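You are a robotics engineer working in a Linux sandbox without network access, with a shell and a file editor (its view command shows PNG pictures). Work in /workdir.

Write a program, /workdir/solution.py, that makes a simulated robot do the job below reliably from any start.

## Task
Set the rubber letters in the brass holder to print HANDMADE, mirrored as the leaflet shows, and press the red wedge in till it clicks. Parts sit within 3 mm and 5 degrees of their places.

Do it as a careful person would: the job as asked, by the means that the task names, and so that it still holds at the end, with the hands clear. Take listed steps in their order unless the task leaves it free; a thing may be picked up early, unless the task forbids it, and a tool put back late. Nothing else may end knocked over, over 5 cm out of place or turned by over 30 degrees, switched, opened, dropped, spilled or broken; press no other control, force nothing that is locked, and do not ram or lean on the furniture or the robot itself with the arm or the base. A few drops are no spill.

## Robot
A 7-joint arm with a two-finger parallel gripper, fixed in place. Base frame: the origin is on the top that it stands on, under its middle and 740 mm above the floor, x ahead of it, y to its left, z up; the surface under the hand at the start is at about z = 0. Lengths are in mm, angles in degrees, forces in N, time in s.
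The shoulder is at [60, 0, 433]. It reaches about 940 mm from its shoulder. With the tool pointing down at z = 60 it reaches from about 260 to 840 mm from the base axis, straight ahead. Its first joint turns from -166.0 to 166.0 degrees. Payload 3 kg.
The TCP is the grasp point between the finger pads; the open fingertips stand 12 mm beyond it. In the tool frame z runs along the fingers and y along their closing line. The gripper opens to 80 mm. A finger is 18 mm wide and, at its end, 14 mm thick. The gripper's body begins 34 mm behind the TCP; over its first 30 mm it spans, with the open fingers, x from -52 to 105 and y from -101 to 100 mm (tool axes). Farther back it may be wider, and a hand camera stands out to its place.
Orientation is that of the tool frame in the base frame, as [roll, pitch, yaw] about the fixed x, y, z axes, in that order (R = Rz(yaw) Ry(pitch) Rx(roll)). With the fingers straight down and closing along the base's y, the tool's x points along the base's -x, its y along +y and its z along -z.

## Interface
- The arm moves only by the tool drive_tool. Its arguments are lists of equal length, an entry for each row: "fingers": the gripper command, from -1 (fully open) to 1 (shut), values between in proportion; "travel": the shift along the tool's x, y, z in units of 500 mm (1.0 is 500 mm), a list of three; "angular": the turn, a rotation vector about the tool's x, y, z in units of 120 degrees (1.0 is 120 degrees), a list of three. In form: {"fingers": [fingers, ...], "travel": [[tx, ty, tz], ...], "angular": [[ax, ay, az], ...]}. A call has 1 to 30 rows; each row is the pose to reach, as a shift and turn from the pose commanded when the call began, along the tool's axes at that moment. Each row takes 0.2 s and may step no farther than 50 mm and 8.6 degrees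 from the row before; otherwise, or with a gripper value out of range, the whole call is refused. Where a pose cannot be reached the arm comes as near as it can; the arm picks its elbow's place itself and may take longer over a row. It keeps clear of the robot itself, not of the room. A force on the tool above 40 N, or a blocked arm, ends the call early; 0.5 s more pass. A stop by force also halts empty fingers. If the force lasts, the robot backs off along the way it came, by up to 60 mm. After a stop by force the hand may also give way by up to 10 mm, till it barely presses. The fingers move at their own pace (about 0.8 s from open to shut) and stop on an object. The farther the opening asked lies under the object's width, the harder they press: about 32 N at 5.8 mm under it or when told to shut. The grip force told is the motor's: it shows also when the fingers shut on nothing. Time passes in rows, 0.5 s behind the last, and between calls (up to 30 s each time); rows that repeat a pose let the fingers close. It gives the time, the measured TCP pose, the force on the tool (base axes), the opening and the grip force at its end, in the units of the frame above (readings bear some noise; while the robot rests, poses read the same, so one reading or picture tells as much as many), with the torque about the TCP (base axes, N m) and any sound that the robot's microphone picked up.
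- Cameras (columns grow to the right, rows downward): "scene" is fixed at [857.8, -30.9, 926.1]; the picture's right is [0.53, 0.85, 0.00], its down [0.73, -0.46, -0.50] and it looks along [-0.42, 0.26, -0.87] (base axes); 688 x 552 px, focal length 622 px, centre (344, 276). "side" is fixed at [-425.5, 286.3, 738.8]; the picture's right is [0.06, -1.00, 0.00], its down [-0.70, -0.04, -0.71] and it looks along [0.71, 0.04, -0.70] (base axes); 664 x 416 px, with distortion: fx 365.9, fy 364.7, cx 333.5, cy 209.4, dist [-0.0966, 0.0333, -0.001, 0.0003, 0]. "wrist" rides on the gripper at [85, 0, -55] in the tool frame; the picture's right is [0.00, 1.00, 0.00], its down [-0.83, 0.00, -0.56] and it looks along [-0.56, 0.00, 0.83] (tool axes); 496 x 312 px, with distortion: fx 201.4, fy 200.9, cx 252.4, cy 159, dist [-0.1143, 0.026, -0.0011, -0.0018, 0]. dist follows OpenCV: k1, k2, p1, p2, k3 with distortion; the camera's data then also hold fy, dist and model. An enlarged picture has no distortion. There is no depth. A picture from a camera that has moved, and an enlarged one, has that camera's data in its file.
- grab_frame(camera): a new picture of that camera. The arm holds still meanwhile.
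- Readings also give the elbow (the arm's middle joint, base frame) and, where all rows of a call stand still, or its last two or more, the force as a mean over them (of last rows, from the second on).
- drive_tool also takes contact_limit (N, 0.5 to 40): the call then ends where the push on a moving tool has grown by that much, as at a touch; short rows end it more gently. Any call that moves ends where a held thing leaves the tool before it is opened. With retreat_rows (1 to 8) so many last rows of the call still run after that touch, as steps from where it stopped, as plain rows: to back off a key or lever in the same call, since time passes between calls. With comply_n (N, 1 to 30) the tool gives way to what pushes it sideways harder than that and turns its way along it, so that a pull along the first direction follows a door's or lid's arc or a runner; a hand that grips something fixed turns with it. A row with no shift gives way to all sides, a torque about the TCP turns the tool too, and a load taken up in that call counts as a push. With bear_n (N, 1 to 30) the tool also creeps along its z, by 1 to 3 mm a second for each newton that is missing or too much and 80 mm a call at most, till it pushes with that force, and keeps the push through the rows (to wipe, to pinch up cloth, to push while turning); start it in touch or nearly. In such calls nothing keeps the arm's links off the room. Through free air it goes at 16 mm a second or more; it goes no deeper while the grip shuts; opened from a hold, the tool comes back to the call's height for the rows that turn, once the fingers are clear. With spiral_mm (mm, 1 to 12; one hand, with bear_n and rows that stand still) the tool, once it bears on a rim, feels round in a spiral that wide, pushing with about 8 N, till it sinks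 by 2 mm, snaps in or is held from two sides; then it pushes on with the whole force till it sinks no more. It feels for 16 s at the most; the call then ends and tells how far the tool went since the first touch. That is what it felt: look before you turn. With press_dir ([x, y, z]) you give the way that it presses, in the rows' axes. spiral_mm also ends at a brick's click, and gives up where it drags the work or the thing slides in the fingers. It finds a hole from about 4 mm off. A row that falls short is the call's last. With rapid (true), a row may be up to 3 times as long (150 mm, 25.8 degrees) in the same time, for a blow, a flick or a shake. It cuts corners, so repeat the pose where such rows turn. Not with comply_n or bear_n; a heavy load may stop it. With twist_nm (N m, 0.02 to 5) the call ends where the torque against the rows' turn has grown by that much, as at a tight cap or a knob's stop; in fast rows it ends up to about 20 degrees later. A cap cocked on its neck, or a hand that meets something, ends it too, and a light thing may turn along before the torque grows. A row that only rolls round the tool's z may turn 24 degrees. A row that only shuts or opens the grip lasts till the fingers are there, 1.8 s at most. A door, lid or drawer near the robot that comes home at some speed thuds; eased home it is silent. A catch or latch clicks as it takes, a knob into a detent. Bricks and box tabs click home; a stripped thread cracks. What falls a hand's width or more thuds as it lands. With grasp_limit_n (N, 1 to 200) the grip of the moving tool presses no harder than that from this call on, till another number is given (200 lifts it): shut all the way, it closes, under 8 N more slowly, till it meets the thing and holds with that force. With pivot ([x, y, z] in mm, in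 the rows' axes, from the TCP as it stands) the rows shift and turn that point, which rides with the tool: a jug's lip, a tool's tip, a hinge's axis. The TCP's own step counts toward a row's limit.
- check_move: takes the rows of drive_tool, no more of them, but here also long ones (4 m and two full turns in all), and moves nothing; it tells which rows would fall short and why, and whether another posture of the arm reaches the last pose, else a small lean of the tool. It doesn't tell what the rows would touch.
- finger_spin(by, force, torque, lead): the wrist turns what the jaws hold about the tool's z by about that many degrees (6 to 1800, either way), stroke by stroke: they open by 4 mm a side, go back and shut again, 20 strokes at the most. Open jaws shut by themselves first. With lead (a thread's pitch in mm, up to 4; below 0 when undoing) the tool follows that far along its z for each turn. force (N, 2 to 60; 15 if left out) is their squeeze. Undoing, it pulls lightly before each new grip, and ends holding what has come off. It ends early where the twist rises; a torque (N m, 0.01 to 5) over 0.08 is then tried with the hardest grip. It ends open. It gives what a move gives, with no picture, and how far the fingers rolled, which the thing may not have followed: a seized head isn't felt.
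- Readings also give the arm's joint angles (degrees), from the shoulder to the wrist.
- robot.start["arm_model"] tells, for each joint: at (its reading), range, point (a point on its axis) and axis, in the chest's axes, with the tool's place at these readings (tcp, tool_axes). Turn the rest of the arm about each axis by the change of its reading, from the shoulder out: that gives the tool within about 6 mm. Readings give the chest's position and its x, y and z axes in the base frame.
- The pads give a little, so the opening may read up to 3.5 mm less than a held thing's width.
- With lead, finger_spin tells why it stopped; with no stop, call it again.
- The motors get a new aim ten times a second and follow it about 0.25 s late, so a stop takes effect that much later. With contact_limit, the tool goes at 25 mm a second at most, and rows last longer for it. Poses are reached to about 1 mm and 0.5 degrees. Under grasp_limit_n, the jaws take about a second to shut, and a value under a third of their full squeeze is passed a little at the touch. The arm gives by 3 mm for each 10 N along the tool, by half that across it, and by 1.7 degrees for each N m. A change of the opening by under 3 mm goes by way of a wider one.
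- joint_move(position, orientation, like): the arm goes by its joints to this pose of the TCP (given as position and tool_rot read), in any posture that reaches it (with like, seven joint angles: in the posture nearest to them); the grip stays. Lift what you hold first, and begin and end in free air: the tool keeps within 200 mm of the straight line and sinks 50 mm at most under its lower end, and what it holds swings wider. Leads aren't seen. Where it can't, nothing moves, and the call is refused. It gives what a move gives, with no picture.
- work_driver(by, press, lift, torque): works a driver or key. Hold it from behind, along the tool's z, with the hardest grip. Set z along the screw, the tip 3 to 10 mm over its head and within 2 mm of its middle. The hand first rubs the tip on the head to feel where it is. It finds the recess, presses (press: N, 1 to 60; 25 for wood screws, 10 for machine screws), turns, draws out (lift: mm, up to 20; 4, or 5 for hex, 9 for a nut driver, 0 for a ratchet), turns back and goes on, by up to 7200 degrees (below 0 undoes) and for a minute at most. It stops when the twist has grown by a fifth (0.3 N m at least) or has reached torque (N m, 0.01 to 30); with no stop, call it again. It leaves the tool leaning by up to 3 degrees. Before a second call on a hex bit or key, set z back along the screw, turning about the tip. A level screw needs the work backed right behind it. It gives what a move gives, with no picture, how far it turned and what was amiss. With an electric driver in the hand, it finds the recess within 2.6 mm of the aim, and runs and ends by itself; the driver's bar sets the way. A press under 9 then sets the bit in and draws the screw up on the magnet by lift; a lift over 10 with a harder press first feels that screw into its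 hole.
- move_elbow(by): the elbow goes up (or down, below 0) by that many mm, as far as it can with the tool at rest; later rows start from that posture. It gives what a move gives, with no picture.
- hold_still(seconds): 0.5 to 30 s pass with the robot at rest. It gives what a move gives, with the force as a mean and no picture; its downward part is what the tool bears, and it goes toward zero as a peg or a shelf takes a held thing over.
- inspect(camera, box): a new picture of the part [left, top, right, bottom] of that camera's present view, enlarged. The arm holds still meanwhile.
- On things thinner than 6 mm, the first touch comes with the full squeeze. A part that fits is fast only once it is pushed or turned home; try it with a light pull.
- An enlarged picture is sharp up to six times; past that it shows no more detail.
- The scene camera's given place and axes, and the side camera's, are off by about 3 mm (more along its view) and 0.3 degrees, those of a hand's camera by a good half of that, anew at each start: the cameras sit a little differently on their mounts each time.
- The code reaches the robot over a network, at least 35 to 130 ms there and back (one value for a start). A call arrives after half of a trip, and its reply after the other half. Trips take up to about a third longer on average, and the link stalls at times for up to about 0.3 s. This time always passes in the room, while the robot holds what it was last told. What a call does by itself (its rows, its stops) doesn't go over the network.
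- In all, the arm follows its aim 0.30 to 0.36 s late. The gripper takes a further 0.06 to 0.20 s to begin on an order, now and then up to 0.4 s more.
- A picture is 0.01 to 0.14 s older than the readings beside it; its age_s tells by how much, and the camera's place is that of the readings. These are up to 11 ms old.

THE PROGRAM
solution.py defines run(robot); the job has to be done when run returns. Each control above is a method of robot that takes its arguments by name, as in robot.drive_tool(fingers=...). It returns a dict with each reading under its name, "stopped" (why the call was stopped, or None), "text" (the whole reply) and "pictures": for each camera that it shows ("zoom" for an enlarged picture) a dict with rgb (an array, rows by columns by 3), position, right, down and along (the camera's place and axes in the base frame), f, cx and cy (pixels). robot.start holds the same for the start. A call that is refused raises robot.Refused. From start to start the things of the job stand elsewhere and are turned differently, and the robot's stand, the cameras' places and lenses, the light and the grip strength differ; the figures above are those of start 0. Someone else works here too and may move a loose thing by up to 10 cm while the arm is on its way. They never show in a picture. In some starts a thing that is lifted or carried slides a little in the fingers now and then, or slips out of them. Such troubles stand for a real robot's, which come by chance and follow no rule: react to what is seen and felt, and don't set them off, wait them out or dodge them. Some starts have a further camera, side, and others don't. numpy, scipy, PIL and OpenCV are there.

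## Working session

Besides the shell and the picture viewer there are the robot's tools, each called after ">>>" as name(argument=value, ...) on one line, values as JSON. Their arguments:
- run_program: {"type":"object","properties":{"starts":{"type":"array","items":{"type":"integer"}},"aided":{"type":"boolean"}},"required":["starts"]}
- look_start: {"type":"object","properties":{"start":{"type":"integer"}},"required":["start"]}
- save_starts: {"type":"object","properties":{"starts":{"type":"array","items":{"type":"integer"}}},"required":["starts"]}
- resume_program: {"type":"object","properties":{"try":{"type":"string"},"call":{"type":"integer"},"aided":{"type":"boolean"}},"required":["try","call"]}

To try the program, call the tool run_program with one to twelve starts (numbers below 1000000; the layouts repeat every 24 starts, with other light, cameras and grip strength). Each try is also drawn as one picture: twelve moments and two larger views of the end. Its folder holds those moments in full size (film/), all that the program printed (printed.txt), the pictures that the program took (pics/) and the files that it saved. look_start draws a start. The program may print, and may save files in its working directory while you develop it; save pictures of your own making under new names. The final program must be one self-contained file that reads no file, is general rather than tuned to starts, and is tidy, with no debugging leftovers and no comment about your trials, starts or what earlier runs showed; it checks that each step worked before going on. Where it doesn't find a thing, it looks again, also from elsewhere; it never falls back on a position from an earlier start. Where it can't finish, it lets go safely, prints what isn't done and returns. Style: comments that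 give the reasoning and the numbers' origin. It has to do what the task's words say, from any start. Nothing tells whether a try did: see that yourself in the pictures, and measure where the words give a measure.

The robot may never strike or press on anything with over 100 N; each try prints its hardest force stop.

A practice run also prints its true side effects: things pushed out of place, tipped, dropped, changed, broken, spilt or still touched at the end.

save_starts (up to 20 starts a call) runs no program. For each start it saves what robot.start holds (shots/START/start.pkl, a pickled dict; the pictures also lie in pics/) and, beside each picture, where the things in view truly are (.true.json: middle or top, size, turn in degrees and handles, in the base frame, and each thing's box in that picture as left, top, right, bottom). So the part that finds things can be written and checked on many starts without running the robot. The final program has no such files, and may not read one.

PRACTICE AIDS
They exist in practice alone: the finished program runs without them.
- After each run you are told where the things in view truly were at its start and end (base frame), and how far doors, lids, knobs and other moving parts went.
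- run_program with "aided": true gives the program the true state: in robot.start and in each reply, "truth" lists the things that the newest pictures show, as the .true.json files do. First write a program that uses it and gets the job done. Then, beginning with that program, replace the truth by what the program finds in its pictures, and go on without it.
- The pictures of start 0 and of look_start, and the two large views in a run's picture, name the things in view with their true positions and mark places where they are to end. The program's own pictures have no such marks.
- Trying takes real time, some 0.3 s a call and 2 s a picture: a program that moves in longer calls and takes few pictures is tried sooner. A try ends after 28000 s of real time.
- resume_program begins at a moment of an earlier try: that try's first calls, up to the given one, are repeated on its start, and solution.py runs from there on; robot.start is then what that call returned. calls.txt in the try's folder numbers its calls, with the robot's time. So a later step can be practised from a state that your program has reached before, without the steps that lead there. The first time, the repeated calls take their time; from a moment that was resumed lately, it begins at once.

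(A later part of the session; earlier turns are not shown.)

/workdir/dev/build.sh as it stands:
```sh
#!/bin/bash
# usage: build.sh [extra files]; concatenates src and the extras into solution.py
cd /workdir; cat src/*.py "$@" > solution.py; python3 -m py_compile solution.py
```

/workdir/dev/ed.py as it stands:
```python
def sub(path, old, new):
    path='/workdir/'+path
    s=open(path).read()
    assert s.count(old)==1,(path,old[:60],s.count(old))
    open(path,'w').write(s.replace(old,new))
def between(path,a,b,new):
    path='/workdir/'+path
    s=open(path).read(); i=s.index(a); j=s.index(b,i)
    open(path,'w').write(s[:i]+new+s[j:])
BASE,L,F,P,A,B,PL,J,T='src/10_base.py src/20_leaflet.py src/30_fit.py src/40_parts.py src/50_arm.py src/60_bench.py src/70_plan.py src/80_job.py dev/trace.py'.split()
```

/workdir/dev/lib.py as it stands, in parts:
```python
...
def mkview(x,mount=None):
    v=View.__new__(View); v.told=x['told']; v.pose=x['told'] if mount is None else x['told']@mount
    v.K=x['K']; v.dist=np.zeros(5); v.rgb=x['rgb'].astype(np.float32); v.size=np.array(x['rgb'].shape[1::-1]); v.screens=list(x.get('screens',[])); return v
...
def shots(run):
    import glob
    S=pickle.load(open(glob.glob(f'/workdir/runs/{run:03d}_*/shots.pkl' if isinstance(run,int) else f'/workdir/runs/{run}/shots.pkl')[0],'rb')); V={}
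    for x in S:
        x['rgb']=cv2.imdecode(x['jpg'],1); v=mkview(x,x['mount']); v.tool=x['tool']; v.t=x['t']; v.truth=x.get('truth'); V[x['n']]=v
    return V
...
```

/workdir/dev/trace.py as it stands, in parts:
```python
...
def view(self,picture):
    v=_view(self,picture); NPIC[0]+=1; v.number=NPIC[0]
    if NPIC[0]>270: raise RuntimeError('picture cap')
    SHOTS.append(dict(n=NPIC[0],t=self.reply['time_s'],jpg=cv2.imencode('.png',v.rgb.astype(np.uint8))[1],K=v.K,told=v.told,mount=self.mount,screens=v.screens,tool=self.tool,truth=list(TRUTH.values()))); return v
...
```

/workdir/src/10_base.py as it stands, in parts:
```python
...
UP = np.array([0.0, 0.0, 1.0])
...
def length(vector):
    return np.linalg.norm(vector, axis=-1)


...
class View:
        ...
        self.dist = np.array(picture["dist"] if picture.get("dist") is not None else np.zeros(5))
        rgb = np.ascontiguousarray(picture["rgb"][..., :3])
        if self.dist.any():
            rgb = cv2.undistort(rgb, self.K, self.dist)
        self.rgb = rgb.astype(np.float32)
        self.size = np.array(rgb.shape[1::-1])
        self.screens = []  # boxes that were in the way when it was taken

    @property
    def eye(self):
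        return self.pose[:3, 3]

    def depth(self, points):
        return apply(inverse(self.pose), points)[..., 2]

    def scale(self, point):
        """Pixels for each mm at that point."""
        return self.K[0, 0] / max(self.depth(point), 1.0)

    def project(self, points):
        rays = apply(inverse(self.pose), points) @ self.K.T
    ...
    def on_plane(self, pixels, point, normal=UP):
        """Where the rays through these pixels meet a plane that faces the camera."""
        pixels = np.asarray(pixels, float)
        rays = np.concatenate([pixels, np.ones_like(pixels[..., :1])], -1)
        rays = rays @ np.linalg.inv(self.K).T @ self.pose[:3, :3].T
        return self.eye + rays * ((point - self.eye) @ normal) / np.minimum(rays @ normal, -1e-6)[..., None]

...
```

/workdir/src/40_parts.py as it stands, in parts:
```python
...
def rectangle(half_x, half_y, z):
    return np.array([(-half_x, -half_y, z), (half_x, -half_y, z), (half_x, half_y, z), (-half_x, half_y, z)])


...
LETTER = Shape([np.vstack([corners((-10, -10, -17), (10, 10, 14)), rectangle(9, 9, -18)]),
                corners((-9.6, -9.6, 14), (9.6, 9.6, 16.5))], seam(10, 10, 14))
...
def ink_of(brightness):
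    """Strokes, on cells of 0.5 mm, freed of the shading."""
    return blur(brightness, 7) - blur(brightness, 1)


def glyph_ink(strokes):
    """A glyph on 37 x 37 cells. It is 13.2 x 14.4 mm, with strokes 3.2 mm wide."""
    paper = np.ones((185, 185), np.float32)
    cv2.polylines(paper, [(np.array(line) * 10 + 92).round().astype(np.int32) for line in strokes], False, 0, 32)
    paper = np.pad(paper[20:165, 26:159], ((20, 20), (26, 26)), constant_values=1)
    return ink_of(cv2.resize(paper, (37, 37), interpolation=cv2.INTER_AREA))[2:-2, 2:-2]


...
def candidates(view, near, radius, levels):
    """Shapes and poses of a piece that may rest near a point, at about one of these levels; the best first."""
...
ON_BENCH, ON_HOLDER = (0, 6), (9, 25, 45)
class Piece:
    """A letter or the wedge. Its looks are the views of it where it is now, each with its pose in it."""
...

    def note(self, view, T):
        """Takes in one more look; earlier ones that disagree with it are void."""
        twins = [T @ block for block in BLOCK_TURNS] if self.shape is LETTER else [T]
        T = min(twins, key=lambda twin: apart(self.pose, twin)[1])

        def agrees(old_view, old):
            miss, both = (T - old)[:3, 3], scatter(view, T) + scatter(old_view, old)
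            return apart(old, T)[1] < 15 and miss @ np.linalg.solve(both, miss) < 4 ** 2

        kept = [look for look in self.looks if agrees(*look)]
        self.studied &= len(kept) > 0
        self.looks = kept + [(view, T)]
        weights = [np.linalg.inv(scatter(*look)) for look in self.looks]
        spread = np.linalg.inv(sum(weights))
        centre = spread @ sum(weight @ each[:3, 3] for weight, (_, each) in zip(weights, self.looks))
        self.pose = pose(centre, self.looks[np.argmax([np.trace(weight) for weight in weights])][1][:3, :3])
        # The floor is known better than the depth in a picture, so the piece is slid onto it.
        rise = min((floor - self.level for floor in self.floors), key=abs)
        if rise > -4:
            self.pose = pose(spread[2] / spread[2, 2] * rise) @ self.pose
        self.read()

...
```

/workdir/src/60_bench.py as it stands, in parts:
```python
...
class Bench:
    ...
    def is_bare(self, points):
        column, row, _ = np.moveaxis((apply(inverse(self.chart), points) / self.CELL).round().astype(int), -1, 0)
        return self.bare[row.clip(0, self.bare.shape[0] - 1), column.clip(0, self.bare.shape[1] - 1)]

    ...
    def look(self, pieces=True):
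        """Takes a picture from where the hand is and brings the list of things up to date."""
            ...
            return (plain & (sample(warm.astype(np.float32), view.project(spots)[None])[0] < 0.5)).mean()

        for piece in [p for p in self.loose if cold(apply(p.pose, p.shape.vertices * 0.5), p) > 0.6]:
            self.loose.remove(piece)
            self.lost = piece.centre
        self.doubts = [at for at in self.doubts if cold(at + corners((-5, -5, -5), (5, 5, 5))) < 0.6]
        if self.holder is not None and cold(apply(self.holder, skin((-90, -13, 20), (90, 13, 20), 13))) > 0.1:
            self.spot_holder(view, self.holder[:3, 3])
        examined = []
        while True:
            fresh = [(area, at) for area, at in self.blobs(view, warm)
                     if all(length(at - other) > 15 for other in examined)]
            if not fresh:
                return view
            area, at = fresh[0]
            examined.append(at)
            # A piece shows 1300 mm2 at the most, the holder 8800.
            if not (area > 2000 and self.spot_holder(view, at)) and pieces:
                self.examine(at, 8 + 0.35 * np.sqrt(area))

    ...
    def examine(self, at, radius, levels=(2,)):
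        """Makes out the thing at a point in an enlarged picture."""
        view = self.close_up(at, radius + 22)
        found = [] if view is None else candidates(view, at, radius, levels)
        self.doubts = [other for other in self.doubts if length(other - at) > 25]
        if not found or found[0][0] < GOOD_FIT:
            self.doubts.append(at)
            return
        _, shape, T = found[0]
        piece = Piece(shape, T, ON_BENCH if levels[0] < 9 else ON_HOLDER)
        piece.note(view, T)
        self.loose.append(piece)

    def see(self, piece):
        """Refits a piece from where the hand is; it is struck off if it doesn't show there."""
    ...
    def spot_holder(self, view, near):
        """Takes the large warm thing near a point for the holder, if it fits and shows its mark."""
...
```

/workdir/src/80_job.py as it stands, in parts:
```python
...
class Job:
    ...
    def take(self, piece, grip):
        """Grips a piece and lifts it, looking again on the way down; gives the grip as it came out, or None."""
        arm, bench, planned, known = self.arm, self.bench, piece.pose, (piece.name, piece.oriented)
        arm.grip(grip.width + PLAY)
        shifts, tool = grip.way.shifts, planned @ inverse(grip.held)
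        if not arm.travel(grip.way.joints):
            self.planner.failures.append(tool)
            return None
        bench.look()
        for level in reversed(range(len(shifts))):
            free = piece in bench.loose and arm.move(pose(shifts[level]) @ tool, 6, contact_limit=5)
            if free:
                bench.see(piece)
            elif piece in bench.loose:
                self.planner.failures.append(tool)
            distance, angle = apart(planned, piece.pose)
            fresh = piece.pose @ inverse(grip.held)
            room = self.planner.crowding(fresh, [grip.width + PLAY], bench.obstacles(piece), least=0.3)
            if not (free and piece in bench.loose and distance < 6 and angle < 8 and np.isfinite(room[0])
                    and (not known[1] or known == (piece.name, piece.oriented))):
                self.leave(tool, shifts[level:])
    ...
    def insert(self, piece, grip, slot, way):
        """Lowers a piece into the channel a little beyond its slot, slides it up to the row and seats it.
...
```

View /workdir/pics/z.png

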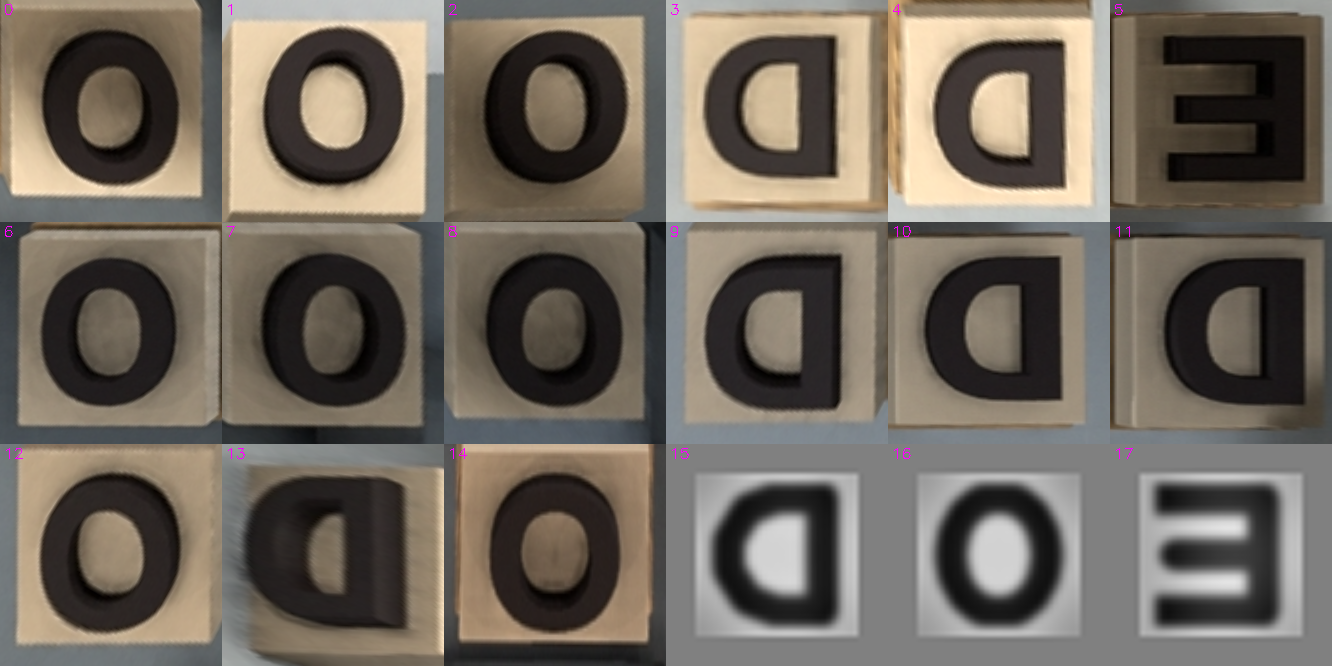

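```bash
cd /workdir; cat > /tmp/a.py <<'EOF'
import sys; sys.path.insert(0,'/workdir/dev')
from lib import *
L=[]
for run,ns in (('013_start19',dict(O=(19,26,27,28),D=(24,33),E=(23,37),N=(16,),A=(20,29),M=(21,),H=(22,),R=(25,))),('014_start14',dict(O=(22,23,24,25),D=(16,30,31,88,89),T=(28,),S=(29,),H=(37,),N=(19,))),('014_start0',dict(O=(23,),D=(17,26,28))),('014_start3',dict(O=(36,37),D=(20,22)))):
    V=shots(run)
    for name,nn in ns.items():
      for n in nn:
        v=V[n]; at=v.on_plane(v.size/2,15*UP); v.screens=[b for b in v.screens if length(b[0][:3,3]-at)>22]
        c=candidates(v,at,19,(2,)); L.append((name,run,n,dict(told=v.pose,K=v.K,rgb=v.rgb.astype(np.uint8),screens=v.screens),c[0][2]))
pickle.dump(L,open('/workdir/data/glyphs.pkl','wb'))
EOF
python3 /tmp/a.py; cat > /tmp/e.py <<'EOF'
import sys; sys.path.insert(0,'/workdir/dev')
from ed import *
between(P,'GLYPHS = {','# The rubber\'s face','''GLYPHS = {
    "A": [[(-5, -7.5), (0, 7.5), (5, -7.5)], [(-3, -2.4), (3, -2.4)]],
    "D": [[(7, 5.8), (0, 5.8), (-2.6, 5), (-4.3, 3), (-4.9, 0), (-4.3, -3), (-2.6, -5), (0, -5.8), (7, -5.8)],
          [(4.8, -8), (4.8, 8)]],
    "E": [[(-8, 5.8), (8, 5.8)], [(-8, -5.8), (8, -5.8)], [(-4.4, 0.3), (4.3, 0.3)], [(4.6, -8), (4.6, 8)]],
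    "H": [[(-4.8, -8), (-4.8, 8)], [(4.8, -8), (4.8, 8)], [(-4.7, 0.3), (4.7, 0.3)]],
    "M": [[(-5.3, -8), (-5.3, 7), (-3.8, 7), (0, -5), (3.8, 7), (5.3, 7), (5.3, -8)]],
    "N": [[(-4.8, 8), (-4.8, -7), (-4, -7), (4, 7), (4.8, 7), (4.8, -8)]],
    "O": [[(0, 6), (2.6, 5.2), (4.3, 3.1), (4.9, 0), (4.3, -3.1), (2.6, -5.2), (0, -6), (-2.6, -5.2),
           (-4.3, -3.1), (-4.9, 0), (-4.3, 3.1), (-2.6, 5.2), (0, 6)]],
    "R": [[(7, 5.8), (-2.2, 5.8), (-4.2, 3.7), (-4.2, 1.5), (-2.2, -0.5), (4.3, -0.5)], [(-1.5, -1), (-5.3, -7.5)],
          [(4.7, -8), (4.7, 8)]],
    "S": [[(-4.2, 4.5), (-2.8, 5.5), (0, 5.9), (3, 5.2), (4.4, 3), (2.8, 1), (-2.8, -1), (-4.6, -3.3),
           (-3, -5.5), (0, -5.9), (3, -5.5), (4.8, -4.5)]],
    "T": [[(-8, 5.8), (8, 5.8)], [(0, 5.7), (0, -8)]]}
''')
between(P,'def glyph_ink(','GLYPH_INKS','''def glyph_ink(strokes):
    """A glyph on cells of 0.5 mm. It is 13.4 x 14.6 mm; its strokes are 3.7 mm wide and 2.9 mm high."""
    paper = np.ones((185, 185), np.float32)
    cv2.polylines(paper, [(np.array(line) * 10 + 92).round().astype(np.int32) for line in strokes], False, 0, 28)
    paper = np.pad(cv2.erode(paper, np.ones((1, 9)))[19:166, 25:160], ((19, 19), (25, 25)), constant_values=1)
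    return ink_of(cv2.resize(paper, (37, 37), interpolation=cv2.INTER_AREA))[2:-2, 2:-2]


''')
EOF
cat > dev/t_g.py <<'EOF'
from lib import *
L=pickle.load(open('/workdir/data/glyphs.pkl','rb')); out=[]
for name,run,n,x,T in L:
    v=mkview(x); p=Piece(LETTER,T,ON_BENCH); p.note(v,T)
    out.append('%s>%s %s'%(name,p.name or '?',' '.join('%2.0f'%(100*m) for m in p.margins)))
print(' | '.join(sorted(out)))
EOF
cd dev; python3 t_g.py; python3 /tmp/e.py; python3 t_g.py
```

```text
A>A 47 37 45 | A>A 73 62 73 | D>? 16  4 14 | D>? 33  4  7 | D>D 51  7 18 | D>D 55  8 16 | D>D 55  8 17 | D>D 56  8 17 | D>D 57  8 17 | D>D 57  9 18 | D>D 57  9 26 | D>D 59  9 18 | D>D 72 15 34 | D>D 78 13 38 | E>E 49 29 26 | E>E 54 30 37 | H>H 51 17 17 | H>H 54 19  0 | M>M 68 33 56 | N>N 56 18  0 | N>N 78 32 25 | O>? 17  0 17 | O>? 24  2  1 | O>? 33  2  2 | O>? 51  2  2 | O>? 51  3 12 | O>? 52  2 14 | O>? 56  1  7 | O>? 68  3 15 | O>? 70  3 17 | O>O 57  7  0 | O>O 75  6 21 | R>R 73 36 63 | S>S 48 19  2 | T>T 71 48 61
A>A 47 42 46 | A>A 76 69 76 | D>? 18  5 16 | D>D 36  4  9 | D>D 56  9 23 | D>D 57  7 17 | D>D 57  8 17 | D>D 58  8 19 | D>D 58  8 28 | D>D 59  8 18 | D>D 59  8 19 | D>D 59  9 19 | D>D 78 17 39 | D>D 81 14 42 | E>E 49 26 28 | E>E 55 30 42 | H>H 52 16 18 | H>H 56 19  2 | M>M 64 29 48 | N>N 57 18  0 | N>N 78 31 23 | O>? 18  0 18 | O>? 26  3  1 | O>? 35  4  2 | O>? 59  3  8 | O>O 53  4  1 | O>O 53  4 12 | O>O 55  4 15 | O>O 58  9  0 | O>O 70  7 16 | O>O 72  6 18 | O>O 76 10 22 | R>R 74 45 61 | S>S 55 31  1 | T>T 73 53 60
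```

```bash
cd /workdir; cat > /tmp/e.py <<'EOF'
import sys; sys.path.insert(0,'/workdir/dev')
from ed import *
sub(P,'''        # The floor is known better than the depth in a picture, so the piece is slid onto it.
        rise = min((floor - self.level for floor in self.floors), key=abs)
''','''        # The floor is known better than the depth in a picture, so the piece is slid onto it. Fits
        # come out about 1.3 mm too low, as the shadow hides the foot.
        rise = min((floor - self.level for floor in self.floors), key=lambda rise: abs(rise - 1.3))
''')
sub(P,'''    def note(self, view, T):''','''    @property
    def seen_closely(self):
        return any(length(view.eye - self.centre) < 260 for view, _ in self.looks)

    def note(self, view, T):''')
sub(B,'''            examined.append(at)
            # A piece shows 1300 mm2 at the most, the holder 8800.
            if not (area > 2000 and self.spot_holder(view, at)) and pieces:
''','''            # Next to a known piece it may be that piece, shifted or misjudged.
            beside = [p for p in self.loose if length((p.centre - at)[:2]) < 35 and p not in refitted]
            if beside:
                refitted.append(beside[0])
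                self.see(beside[0])
                continue
            examined.append(at)
            # A piece shows 1300 mm2 at the most, the holder 8800.
            if not (area > 2000 and self.spot_holder(view, at)) and pieces:
''')
sub(B,'''        examined = []
''','''        examined, refitted = [], []
''')
sub(B,'''        piece = Piece(shape, T, ON_BENCH if levels[0] < 9 else ON_HOLDER)
''','''        bare = self.is_bare(T[:3, 3] + rectangle(26, 26, 0)).sum() > 2
        piece = Piece(shape, T, ON_HOLDER if levels[0] in ON_HOLDER else ON_BENCH[:1] if bare else ON_BENCH)
''')
sub(J,'''        bench.look()
        for level in''','''        bench.look()
        for other in list(bench.loose):
            if other is not piece and length(other.centre - piece.centre) < 65 and not other.seen_closely:
                bench.see(other)
        for level in''')
EOF
python3 /tmp/e.py && dev/build.sh dev/trace.py
```

```text
(no output)
```

>>> run_program(starts=[0,2,3,5,6,7,13,14], aided=true)

```text
start 0: the program ran to its end; ended at 969 s after 574 calls; force stops 0; side effects: none; picture: runs/017_start0/film.png
truly, at the start (base frame, mm): brass letter holder middle [247.0, 230.0, 13.0], turned -77.0 degrees; rubber letter e middle [20.0, 511.0, 18.0], turned 175.0 degrees; rubber letter d middle [359.0, 190.0, 18.0], turned -39.0 degrees; rubber letter a middle [438.0, 363.0, 18.0], turned -45.0 degrees; rubber letter m middle [781.0, 311.0, 18.0], turned 59.0 degrees; rubber letter d middle [-102.0, 318.0, 10.0], turned 9.0 degrees; rubber letter n middle [668.0, 431.0, 18.0], turned 127.0 degrees; rubber letter a middle [175.0, 226.0, 18.0], turned 64.0 degrees; rubber letter h middle [204.0, 402.0, 18.0], turned 35.0 degrees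; red wedge middle [668.0, 219.0, 28.0], turned -61.0 degrees; word stamp leaflet middle [337.0, 565.0, 133.0], turned -2.0 degrees; rubber letter t middle [20.0, 351.0, 24.0], turned 11.0 degrees; rubber letter s middle [33.0, 282.0, 24.0], turned 11.0 degrees; first letter board middle [26.0, 316.0, 6.0], turned 11.0 degrees; second letter board middle [614.0, 294.0, 9.0], turned 0.0 degrees; rubber letter r middle [673.0, 329.0, 24.0], turned 0.0 degrees
truly, at the end (base frame, mm): brass letter holder middle [261.0, 229.0, 13.0], turned -78.0 degrees; rubber letter e middle [245.0, 306.0, 27.0], turned -78.0 degrees; rubber letter d middle [250.0, 286.0, 27.0], turned -78.0 degrees; rubber letter a middle [270.0, 188.0, 27.0], turned -79.0 degrees; rubber letter m middle [258.0, 247.0, 27.0], turned -79.0 degrees; rubber letter d middle [262.0, 227.0, 27.0], turned -79.0 degrees; rubber letter n middle [266.0, 208.0, 27.0], turned -79.0 degrees; rubber letter a middle [253.0, 266.0, 27.0], turned -79.0 degrees; rubber letter h middle [273.0, 168.0, 27.0], turned -79.0 degrees; red wedge middle [278.0, 150.0, 31.0], turned -79.0 degrees; word stamp leaflet middle [337.0, 565.0, 133.0], turned -2.0 degrees; rubber letter s middle [33.0, 282.0, 24.0], turned 11.0 degrees; first letter board middle [26.0, 316.0, 6.0], turned 11.0 degrees; rubber letter t middle [20.0, 351.0, 24.0], turned 11.0 degrees; second letter board middle [614.0, 294.0, 9.0], turned 0.0 degrees; rubber letter o middle [674.0, 259.0, 24.0], turned 0.0 degrees
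HANDMADE is set, and the wedge has clicked in.
pictures 142 real 1283 cpu 171 drops []

start 2: the program ran to its end; ended at 1050 s after 680 calls; force stops 0; side effects: none; picture: runs/017_start2/film.png
truly, at the start (base frame, mm): brass letter holder middle [305.0, 199.0, 13.0], turned -99.0 degrees; rubber letter e middle [210.0, 74.0, 18.0], turned -65.0 degrees; rubber letter d middle [561.0, 40.0, 18.0], turned -151.0 degrees; rubber letter a middle [549.0, -243.0, 10.0], turned -53.0 degrees; rubber letter m middle [663.0, -193.0, 18.0], turned 99.0 degrees; rubber letter d middle [199.0, 416.0, 18.0], turned -8.0 degrees; rubber letter n middle [234.0, -116.0, 18.0], turned 115.0 degrees; rubber letter a middle [337.0, 45.0, 18.0], turned 94.0 degrees; rubber letter h middle [34.0, 438.0, 18.0], turned 119.0 degrees; red wedge middle [496.0, 27.0, 28.0], turned 166.0 degrees; rubber letter o middle [519.0, -144.0, 24.0], turned -46.0 degrees; rubber letter r middle [570.0, -96.0, 24.0], turned -46.0 degrees; second letter board middle [503.0, -76.0, 9.0], turned -46.0 degrees; word stamp leaflet middle [507.0, 307.0, 133.0], turned -48.0 degrees
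truly, at the end (base frame, mm): brass letter holder middle [305.0, 199.0, 13.0], turned -99.0 degrees; rubber letter e middle [316.0, 276.0, 27.0], turned -99.0 degrees; rubber letter d middle [305.0, 197.0, 27.0], turned -99.0 degrees; rubber letter a middle [298.0, 158.0, 27.0], turned -99.0 degrees; rubber letter m middle [308.0, 217.0, 27.0], turned -99.0 degrees; rubber letter d middle [314.0, 257.0, 27.0], turned -99.0 degrees; rubber letter n middle [302.0, 178.0, 27.0], turned -99.0 degrees; rubber letter a middle [310.0, 237.0, 27.0], turned -99.0 degrees; rubber letter h middle [295.0, 138.0, 27.0], turned -99.0 degrees; red wedge middle [292.0, 120.0, 31.0], turned -99.0 degrees; word stamp leaflet middle [507.0, 307.0, 133.0], turned -48.0 degrees; rubber letter t middle [151.0, 338.0, 24.0], turned -53.0 degrees; rubber letter s middle [95.0, 296.0, 24.0], turned -53.0 degrees; first letter board middle [123.0, 317.0, 6.0], turned -53.0 degrees
HANDMADE is set, and the wedge has clicked in.
pictures 156 real 1429 cpu 182 drops []

start 3: the program ran to its end; ended at 1006 s after 472 calls; force stops 0; side effects: none; picture: runs/017_start3/film.png
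truly, at the start (base frame, mm): brass letter holder middle [317.0, 115.0, 13.0], turned 90.0 degrees; rubber letter e middle [16.0, 227.0, 24.0], turned 92.0 degrees; rubber letter d middle [441.0, 114.0, 18.0], turned -132.0 degrees; rubber letter a middle [706.0, 461.0, 18.0], turned -90.0 degrees; rubber letter m middle [495.0, 224.0, 18.0], turned -26.0 degrees; rubber letter d middle [260.0, 346.0, 18.0], turned -100.0 degrees; rubber letter n middle [257.0, 232.0, 18.0], turned 36.0 degrees; rubber letter a middle [485.0, 329.0, 18.0], turned -152.0 degrees; rubber letter h middle [108.0, 487.0, 18.0], turned -150.0 degrees; red wedge middle [781.0, 347.0, 7.0], turned -168.0 degrees; second letter board middle [675.0, 234.0, 9.0], turned -3.0 degrees; rubber letter o middle [733.0, 196.0, 24.0], turned -3.0 degrees; rubber letter r middle [737.0, 266.0, 24.0], turned -3.0 degrees; rubber letter s middle [112.0, 222.0, 24.0], turned -3.0 degrees; word stamp leaflet middle [358.0, 519.0, 133.0], turned 2.0 degrees
truly, at the end (base frame, mm): brass letter holder middle [317.0, 115.0, 13.0], turned 90.0 degrees; rubber letter e middle [318.0, 37.0, 27.0], turned 90.0 degrees; rubber letter d middle [317.0, 57.0, 27.0], turned 90.0 degrees; rubber letter a middle [318.0, 157.0, 27.0], turned 90.0 degrees; rubber letter m middle [317.0, 97.0, 27.0], turned 90.0 degrees; rubber letter d middle [317.0, 117.0, 27.0], turned 90.0 degrees; rubber letter n middle [318.0, 137.0, 27.0], turned 90.0 degrees; rubber letter a middle [318.0, 77.0, 27.0], turned 90.0 degrees; rubber letter h middle [108.0, 487.0, 18.0], turned -150.0 degrees; red wedge middle [781.0, 347.0, 7.0], turned -168.0 degrees; rubber letter s middle [112.0, 222.0, 24.0], turned -3.0 degrees; rubber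 letter t middle [115.0, 292.0, 24.0], turned -3.0 degrees; first letter board middle [114.0, 257.0, 6.0], turned -3.0 degrees; word stamp leaflet middle [358.0, 519.0, 133.0], turned 2.0 degrees; second letter board middle [675.0, 234.0, 9.0], turned -3.0 degrees
Not finished: H could not be set. Not done: H, wedge.
pictures 146 real 1496 cpu 427 drops []

start 5: the program ran to its end; ended at 1100 s after 641 calls; force stops 0; side effects: none; picture: runs/017_start5/film.png
truly, at the start (base frame, mm): brass letter holder middle [293.0, 447.0, 13.0], turned -2.0 degrees; rubber letter e middle [396.0, 691.0, 18.0], turned -48.0 degrees; rubber letter d middle [387.0, 392.0, 18.0], turned 89.0 degrees; rubber letter a middle [312.0, 335.0, 18.0], turned 107.0 degrees; rubber letter m middle [300.0, 592.0, 18.0], turned -16.0 degrees; rubber letter d middle [334.0, 541.0, 18.0], turned -170.0 degrees; rubber letter n middle [369.0, 71.0, 24.0], turned 65.0 degrees; rubber letter a middle [269.0, 381.0, 18.0], turned 129.0 degrees; rubber letter h middle [291.0, 628.0, 10.0], turned 73.0 degrees; red wedge middle [159.0, 229.0, 22.0], turned -44.0 degrees; second letter board middle [305.0, 183.0, 9.0], turned -90.0 degrees; rubber letter o middle [270.0, 123.0, 24.0], turned -90.0 degrees; rubber letter r middle [340.0, 123.0, 24.0], turned -90.0 degrees
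truly, at the end (base frame, mm): brass letter holder middle [293.0, 447.0, 13.0], turned -2.0 degrees; rubber letter e middle [215.0, 450.0, 27.0], turned -2.0 degrees; rubber letter d middle [295.0, 447.0, 27.0], turned -3.0 degrees; rubber letter a middle [335.0, 445.0, 27.0], turned -3.0 degrees; rubber letter m middle [275.0, 448.0, 27.0], turned -2.0 degrees; rubber letter d middle [235.0, 450.0, 27.0], turned -2.0 degrees; rubber letter n middle [315.0, 446.0, 27.0], turned -3.0 degrees; rubber letter a middle [255.0, 449.0, 27.0], turned -2.0 degrees; rubber letter h middle [355.0, 444.0, 27.0], turned -3.0 degrees; red wedge middle [159.0, 229.0, 22.0], turned -44.0 degrees; word stamp leaflet middle [580.0, 488.0, 133.0], turned -90.0 degrees; second letter board middle [305.0, 183.0, 9.0], turned -90.0 degrees; rubber letter o middle [270.0, 123.0, 24.0], turned -90.0 degrees; rubber letter r middle [340.0, 123.0, 24.0], turned -90.0 degrees; rubber letter t middle [328.0, 750.0, 24.0], turned -94.0 degrees; rubber letter s middle [258.0, 755.0, 24.0], turned -94.0 degrees
Not finished: wedge could not be set. Not done: wedge.
pictures 199 real 1543 cpu 347 drops []

start 6: the program ran to its end; ended at 971 s after 626 calls; force stops 0; side effects: none; picture: runs/017_start6/film.png
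truly, at the start (base frame, mm): brass letter holder middle [407.0, 225.0, 13.0], turned 101.0 degrees; rubber letter e middle [236.0, 393.0, 18.0], turned 47.0 degrees; rubber letter d middle [576.0, 178.0, 18.0], turned -9.0 degrees; rubber letter a middle [334.0, 411.0, 18.0], turned -141.0 degrees; rubber letter m middle [517.0, 179.0, 18.0], turned 72.0 degrees; rubber letter d middle [20.0, 415.0, 10.0], turned -4.0 degrees; rubber letter n middle [669.0, 405.0, 10.0], turned 96.0 degrees; rubber letter a middle [402.0, 390.0, 18.0], turned 77.0 degrees; rubber letter h middle [95.0, 384.0, 24.0], turned -17.0 degrees; red wedge middle [516.0, 103.0, 22.0], turned 55.0 degrees; rubber letter t middle [44.0, 345.0, 24.0], turned 5.0 degrees; rubber letter s middle [50.0, 275.0, 24.0], turned 5.0 degrees; first letter board middle [47.0, 310.0, 6.0], turned 5.0 degrees; word stamp leaflet middle [352.0, 585.0, 133.0], turned 1.0 degrees
truly, at the end (base frame, mm): brass letter holder middle [407.0, 225.0, 13.0], turned 101.0 degrees; rubber letter e middle [421.0, 148.0, 27.0], turned 101.0 degrees; rubber letter d middle [418.0, 168.0, 27.0], turned 100.0 degrees; rubber letter a middle [399.0, 266.0, 27.0], turned 100.0 degrees; rubber letter m middle [410.0, 207.0, 27.0], turned 100.0 degrees; rubber letter d middle [407.0, 227.0, 27.0], turned 100.0 degrees; rubber letter n middle [403.0, 246.0, 27.0], turned 100.0 degrees; rubber letter a middle [414.0, 187.0, 27.0], turned 100.0 degrees; rubber letter h middle [396.0, 286.0, 27.0], turned 100.0 degrees; red wedge middle [392.0, 304.0, 31.0], turned 100.0 degrees; second letter board middle [617.0, 305.0, 9.0], turned 0.0 degrees; rubber letter o middle [677.0, 270.0, 24.0], turned 0.0 degrees; rubber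 letter r middle [677.0, 340.0, 24.0], turned 0.0 degrees; word stamp leaflet middle [352.0, 585.0, 133.0], turned 1.0 degrees
HANDMADE is set, and the wedge has clicked in.
pictures 169 real 1309 cpu 182 drops [array([518.2, 180. , 101.8])]

start 7: the program ran to its end; ended at 748 s after 485 calls; force stops 0; side effects: none; picture: runs/017_start7/film.png
truly, at the start (base frame, mm): brass letter holder middle [403.0, 516.0, 13.0], turned -30.0 degrees; rubber letter e middle [297.0, 415.0, 18.0], turned -120.0 degrees; rubber letter d middle [224.0, 597.0, 18.0], turned -83.0 degrees; rubber letter a middle [465.0, 643.0, 24.0], turned 108.0 degrees; rubber letter m middle [384.0, 621.0, 10.0], turned -16.0 degrees; rubber letter d middle [336.0, 445.0, 18.0], turned 34.0 degrees; rubber letter n middle [512.0, 545.0, 18.0], turned -168.0 degrees; rubber letter a middle [339.0, 232.0, 18.0], turned -164.0 degrees; rubber letter h middle [194.0, 445.0, 18.0], turned -99.0 degrees; red wedge middle [316.0, 694.0, 22.0], turned 98.0 degrees; rubber letter s middle [122.0, 292.0, 24.0], turned 45.0 degrees; rubber letter t middle [73.0, 342.0, 24.0], turned 45.0 degrees; first letter board middle [98.0, 317.0, 6.0], turned 45.0 degrees; word stamp leaflet middle [103.0, 702.0, 133.0], turned 49.0 degrees
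truly, at the end (base frame, mm): brass letter holder middle [402.0, 516.0, 13.0], turned -30.0 degrees; rubber letter e middle [335.0, 555.0, 27.0], turned -30.0 degrees; rubber letter d middle [404.0, 515.0, 27.0], turned -30.0 degrees; rubber letter a middle [370.0, 535.0, 27.0], turned -30.0 degrees; rubber letter m middle [386.0, 525.0, 27.0], turned -30.0 degrees; rubber letter d middle [352.0, 545.0, 27.0], turned -30.0 degrees; rubber letter n middle [422.0, 505.0, 27.0], turned -30.0 degrees; rubber letter a middle [439.0, 495.0, 27.0], turned -30.0 degrees; rubber letter h middle [456.0, 485.0, 27.0], turned -30.0 degrees; red wedge middle [472.0, 476.0, 31.0], turned -30.0 degrees; second letter board middle [514.0, 708.0, 9.0], turned 47.0 degrees; rubber letter o middle [581.0, 728.0, 24.0], turned 47.0 degrees; word stamp leaflet middle [103.0, 702.0, 133.0], turned 49.0 degrees; rubber letter r middle [530.0, 776.0, 24.0], turned 47.0 degrees; rubber letter s middle [122.0, 292.0, 24.0], turned 45.0 degrees; rubber letter t middle [73.0, 342.0, 24.0], turned 45.0 degrees
HANDMADE is set, and the wedge has clicked in.
pictures 146 real 1064 cpu 160 drops [array([416.7, 616.1, 113.7])]

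start 13: the program ran to its end; ended at 1564 s after 827 calls; force stops 0; side effects: none; picture: runs/017_start13/film.png
truly, at the start (base frame, mm): brass letter holder middle [522.0, 342.0, 13.0], turned 153.0 degrees; rubber letter e middle [66.0, 295.0, 18.0], turned -46.0 degrees; rubber letter d middle [768.0, 428.0, 18.0], turned 95.0 degrees; rubber letter a middle [753.0, 398.0, 10.0], turned -125.0 degrees; rubber letter m middle [585.0, 114.0, 18.0], turned 173.0 degrees; rubber letter d middle [136.0, 477.0, 18.0], turned -136.0 degrees; rubber letter n middle [550.0, 214.0, 18.0], turned 154.0 degrees; rubber letter a middle [396.0, 193.0, 18.0], turned 85.0 degrees; rubber letter h middle [320.0, 377.0, 18.0], turned -92.0 degrees; red wedge middle [771.0, 139.0, 22.0], turned 84.0 degrees
truly, at the end (base frame, mm): brass letter holder middle [522.0, 342.0, 13.0], turned 153.0 degrees; rubber letter e middle [591.0, 307.0, 27.0], turned 153.0 degrees; rubber letter d middle [574.0, 316.0, 27.0], turned 153.0 degrees; rubber letter a middle [753.0, 398.0, 10.0], turned -94.0 degrees; rubber letter m middle [538.0, 333.0, 27.0], turned 153.0 degrees; rubber letter d middle [520.0, 343.0, 27.0], turned 153.0 degrees; rubber letter n middle [502.0, 352.0, 27.0], turned 154.0 degrees; rubber letter a middle [556.0, 325.0, 27.0], turned 153.0 degrees; rubber letter h middle [320.0, 377.0, 18.0], turned -92.0 degrees; red wedge middle [771.0, 139.0, 22.0], turned 84.0 degrees; rubber letter r middle [827.0, 340.0, 24.0], turned 0.0 degrees; second letter board middle [767.0, 305.0, 9.0], turned 0.0 degrees; rubber letter o middle [827.0, 270.0, 24.0], turned 0.0 degrees; word stamp leaflet middle [486.0, 569.0, 133.0], turned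 -4.0 degrees
Traceback (most recent call last):
  File "solution.py", line 2150, in run
    try: _run(robot)
         ~~~~^^^^^^^
  File "solution.py", line 2054, in run
    job.work()
    ~~~~~~~~^^
  File "solution.py", line 2035, in work
    self.advance()
    ~~~~~~~~~~~~^^
  File "solution.py", line 2084, in g
    try: r=f(*a,**k)
           ~^^^^^^^^
  File "solution.py", line 2008, in advance
    bench.study(piece)
    ~~~~~~~~~~~^^^^^^^
  File "solution.py", line 2084, in g
    try: r=f(*a,**k)
           ~^^^^^^^^
  File "solution.py", line 1249, in study
    self.see(piece)
    ~~~~~~~~^^^^^^^
  File "solution.py", line 2084, in g
    try: r=f(*a,**k)
           ~^^^^^^^^
  File "solution.py", line 1230, in see
    view = self.close_up(piece.centre, 32, piece)
  File "solution.py", line 1209, in close_up
    view = self.arm.zoom(points, border)
  File "solution.py", line 1112, in zoom
    return self.view(self.robot.inspect(camera="wrist", box=edges)["pictures"]["zoom"])
           ~~~~~~~~~^^^^^^^^^^^^^^^^^^^^^^^^^^^^^^^^^^^^^^^^^^^^^^^^^^^^^^^^^^^^^^^^^^^
  File "solution.py", line 2125, in view
    if NPIC[0]>270: raise RuntimeError('picture cap')
                    ^^^^^^^^^^^^^^^^^^^^^^^^^^^^^^^^^
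RuntimeError: picture cap

pictures 271 real 1960 cpu 472 drops []

start 14: the program ran to its end; ended at 775 s after 496 calls; force stops 0; side effects: none; picture: runs/017_start14/film.png
truly, at the start (base frame, mm): brass letter holder middle [321.0, 255.0, 13.0], turned -75.0 degrees; rubber letter e middle [448.0, 304.0, 18.0], turned -61.0 degrees; rubber letter d middle [445.0, 395.0, 18.0], turned 77.0 degrees; rubber letter a middle [718.0, 536.0, 18.0], turned -31.0 degrees; rubber letter m middle [558.0, 259.0, 18.0], turned 94.0 degrees; rubber letter d middle [317.0, 397.0, 18.0], turned -129.0 degrees; rubber letter n middle [457.0, 189.0, 18.0], turned 103.0 degrees; rubber letter a middle [-46.0, 335.0, 18.0], turned -140.0 degrees; rubber letter h middle [162.0, 485.0, 18.0], turned 142.0 degrees; red wedge middle [492.0, 384.0, 22.0], turned -89.0 degrees
truly, at the end (base frame, mm): brass letter holder middle [321.0, 255.0, 13.0], turned -75.0 degrees; rubber letter e middle [302.0, 330.0, 27.0], turned -75.0 degrees; rubber letter d middle [322.0, 253.0, 27.0], turned -75.0 degrees; rubber letter a middle [332.0, 214.0, 27.0], turned -75.0 degrees; rubber letter m middle [317.0, 272.0, 27.0], turned -75.0 degrees; rubber letter d middle [307.0, 311.0, 27.0], turned -75.0 degrees; rubber letter n middle [327.0, 234.0, 27.0], turned -75.0 degrees; rubber letter a middle [311.0, 292.0, 27.0], turned -75.0 degrees; rubber letter h middle [337.0, 195.0, 27.0], turned -75.0 degrees; red wedge middle [342.0, 177.0, 31.0], turned -75.0 degrees; rubber letter s middle [145.0, 265.0, 24.0], turned -2.0 degrees; rubber letter t middle [147.0, 335.0, 24.0], turned -2.0 degrees; first letter board middle [146.0, 300.0, 6.0], turned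 -2.0 degrees; word stamp leaflet middle [426.0, 571.0, 133.0], turned -3.0 degrees
HANDMADE is set, and the wedge has clicked in.
pictures 136 real 1045 cpu 147 drops []
```

```bash
cd /workdir && ls && wc -l src/*.py && cat dev/lg.sh && ls runs | tail -20
```

```text
__pycache__
data
dev
pics
runs
shots
solution.py
src
start0
tab.py
   179 src/10_base.py
    71 src/20_leaflet.py
   194 src/30_fit.py
   293 src/40_parts.py
   376 src/50_arm.py
   313 src/60_bench.py
   282 src/70_plan.py
   351 src/80_job.py
  2059 total
#!/bin/bash
# short log: lg.sh run [from] [to]
f=$(ls -d /workdir/runs/$(printf %03d ${1%%_*})_start${1##*_})/log.txt
awk -v a=${2:-0} -v b=${3:-99999} '{t=$1+0} t>=a && t<=b' $f | sed -E 's/stopped in row ([0-9]+): the force on the tool changed by as much as was asked; the commanded pose now lies on the row.s line, as far along as the tool got/touch r\1/; s/ +/ /g; s/ \[\[[^J]*J/ J/g; s/-0\. /0 /g; s/-0\.0,/0,/g' | grep -v -E "${SKIP:-^ ?[0-9.]+ (study|bring|insert \(|see_hold|place|grip|advance|confirm \(|seated \(|look|examine|take ->|find_holder)}" | cut -c1-${W:-170}
007_start3
008_start1
009_start1
010_start14
011_start19
012_start19
013_start19
014_start0
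014_start14
014_start3
015_start3
016_start0
017_start0
017_start13
017_start14
017_start2
017_start3
017_start5
017_start6
017_start7
```

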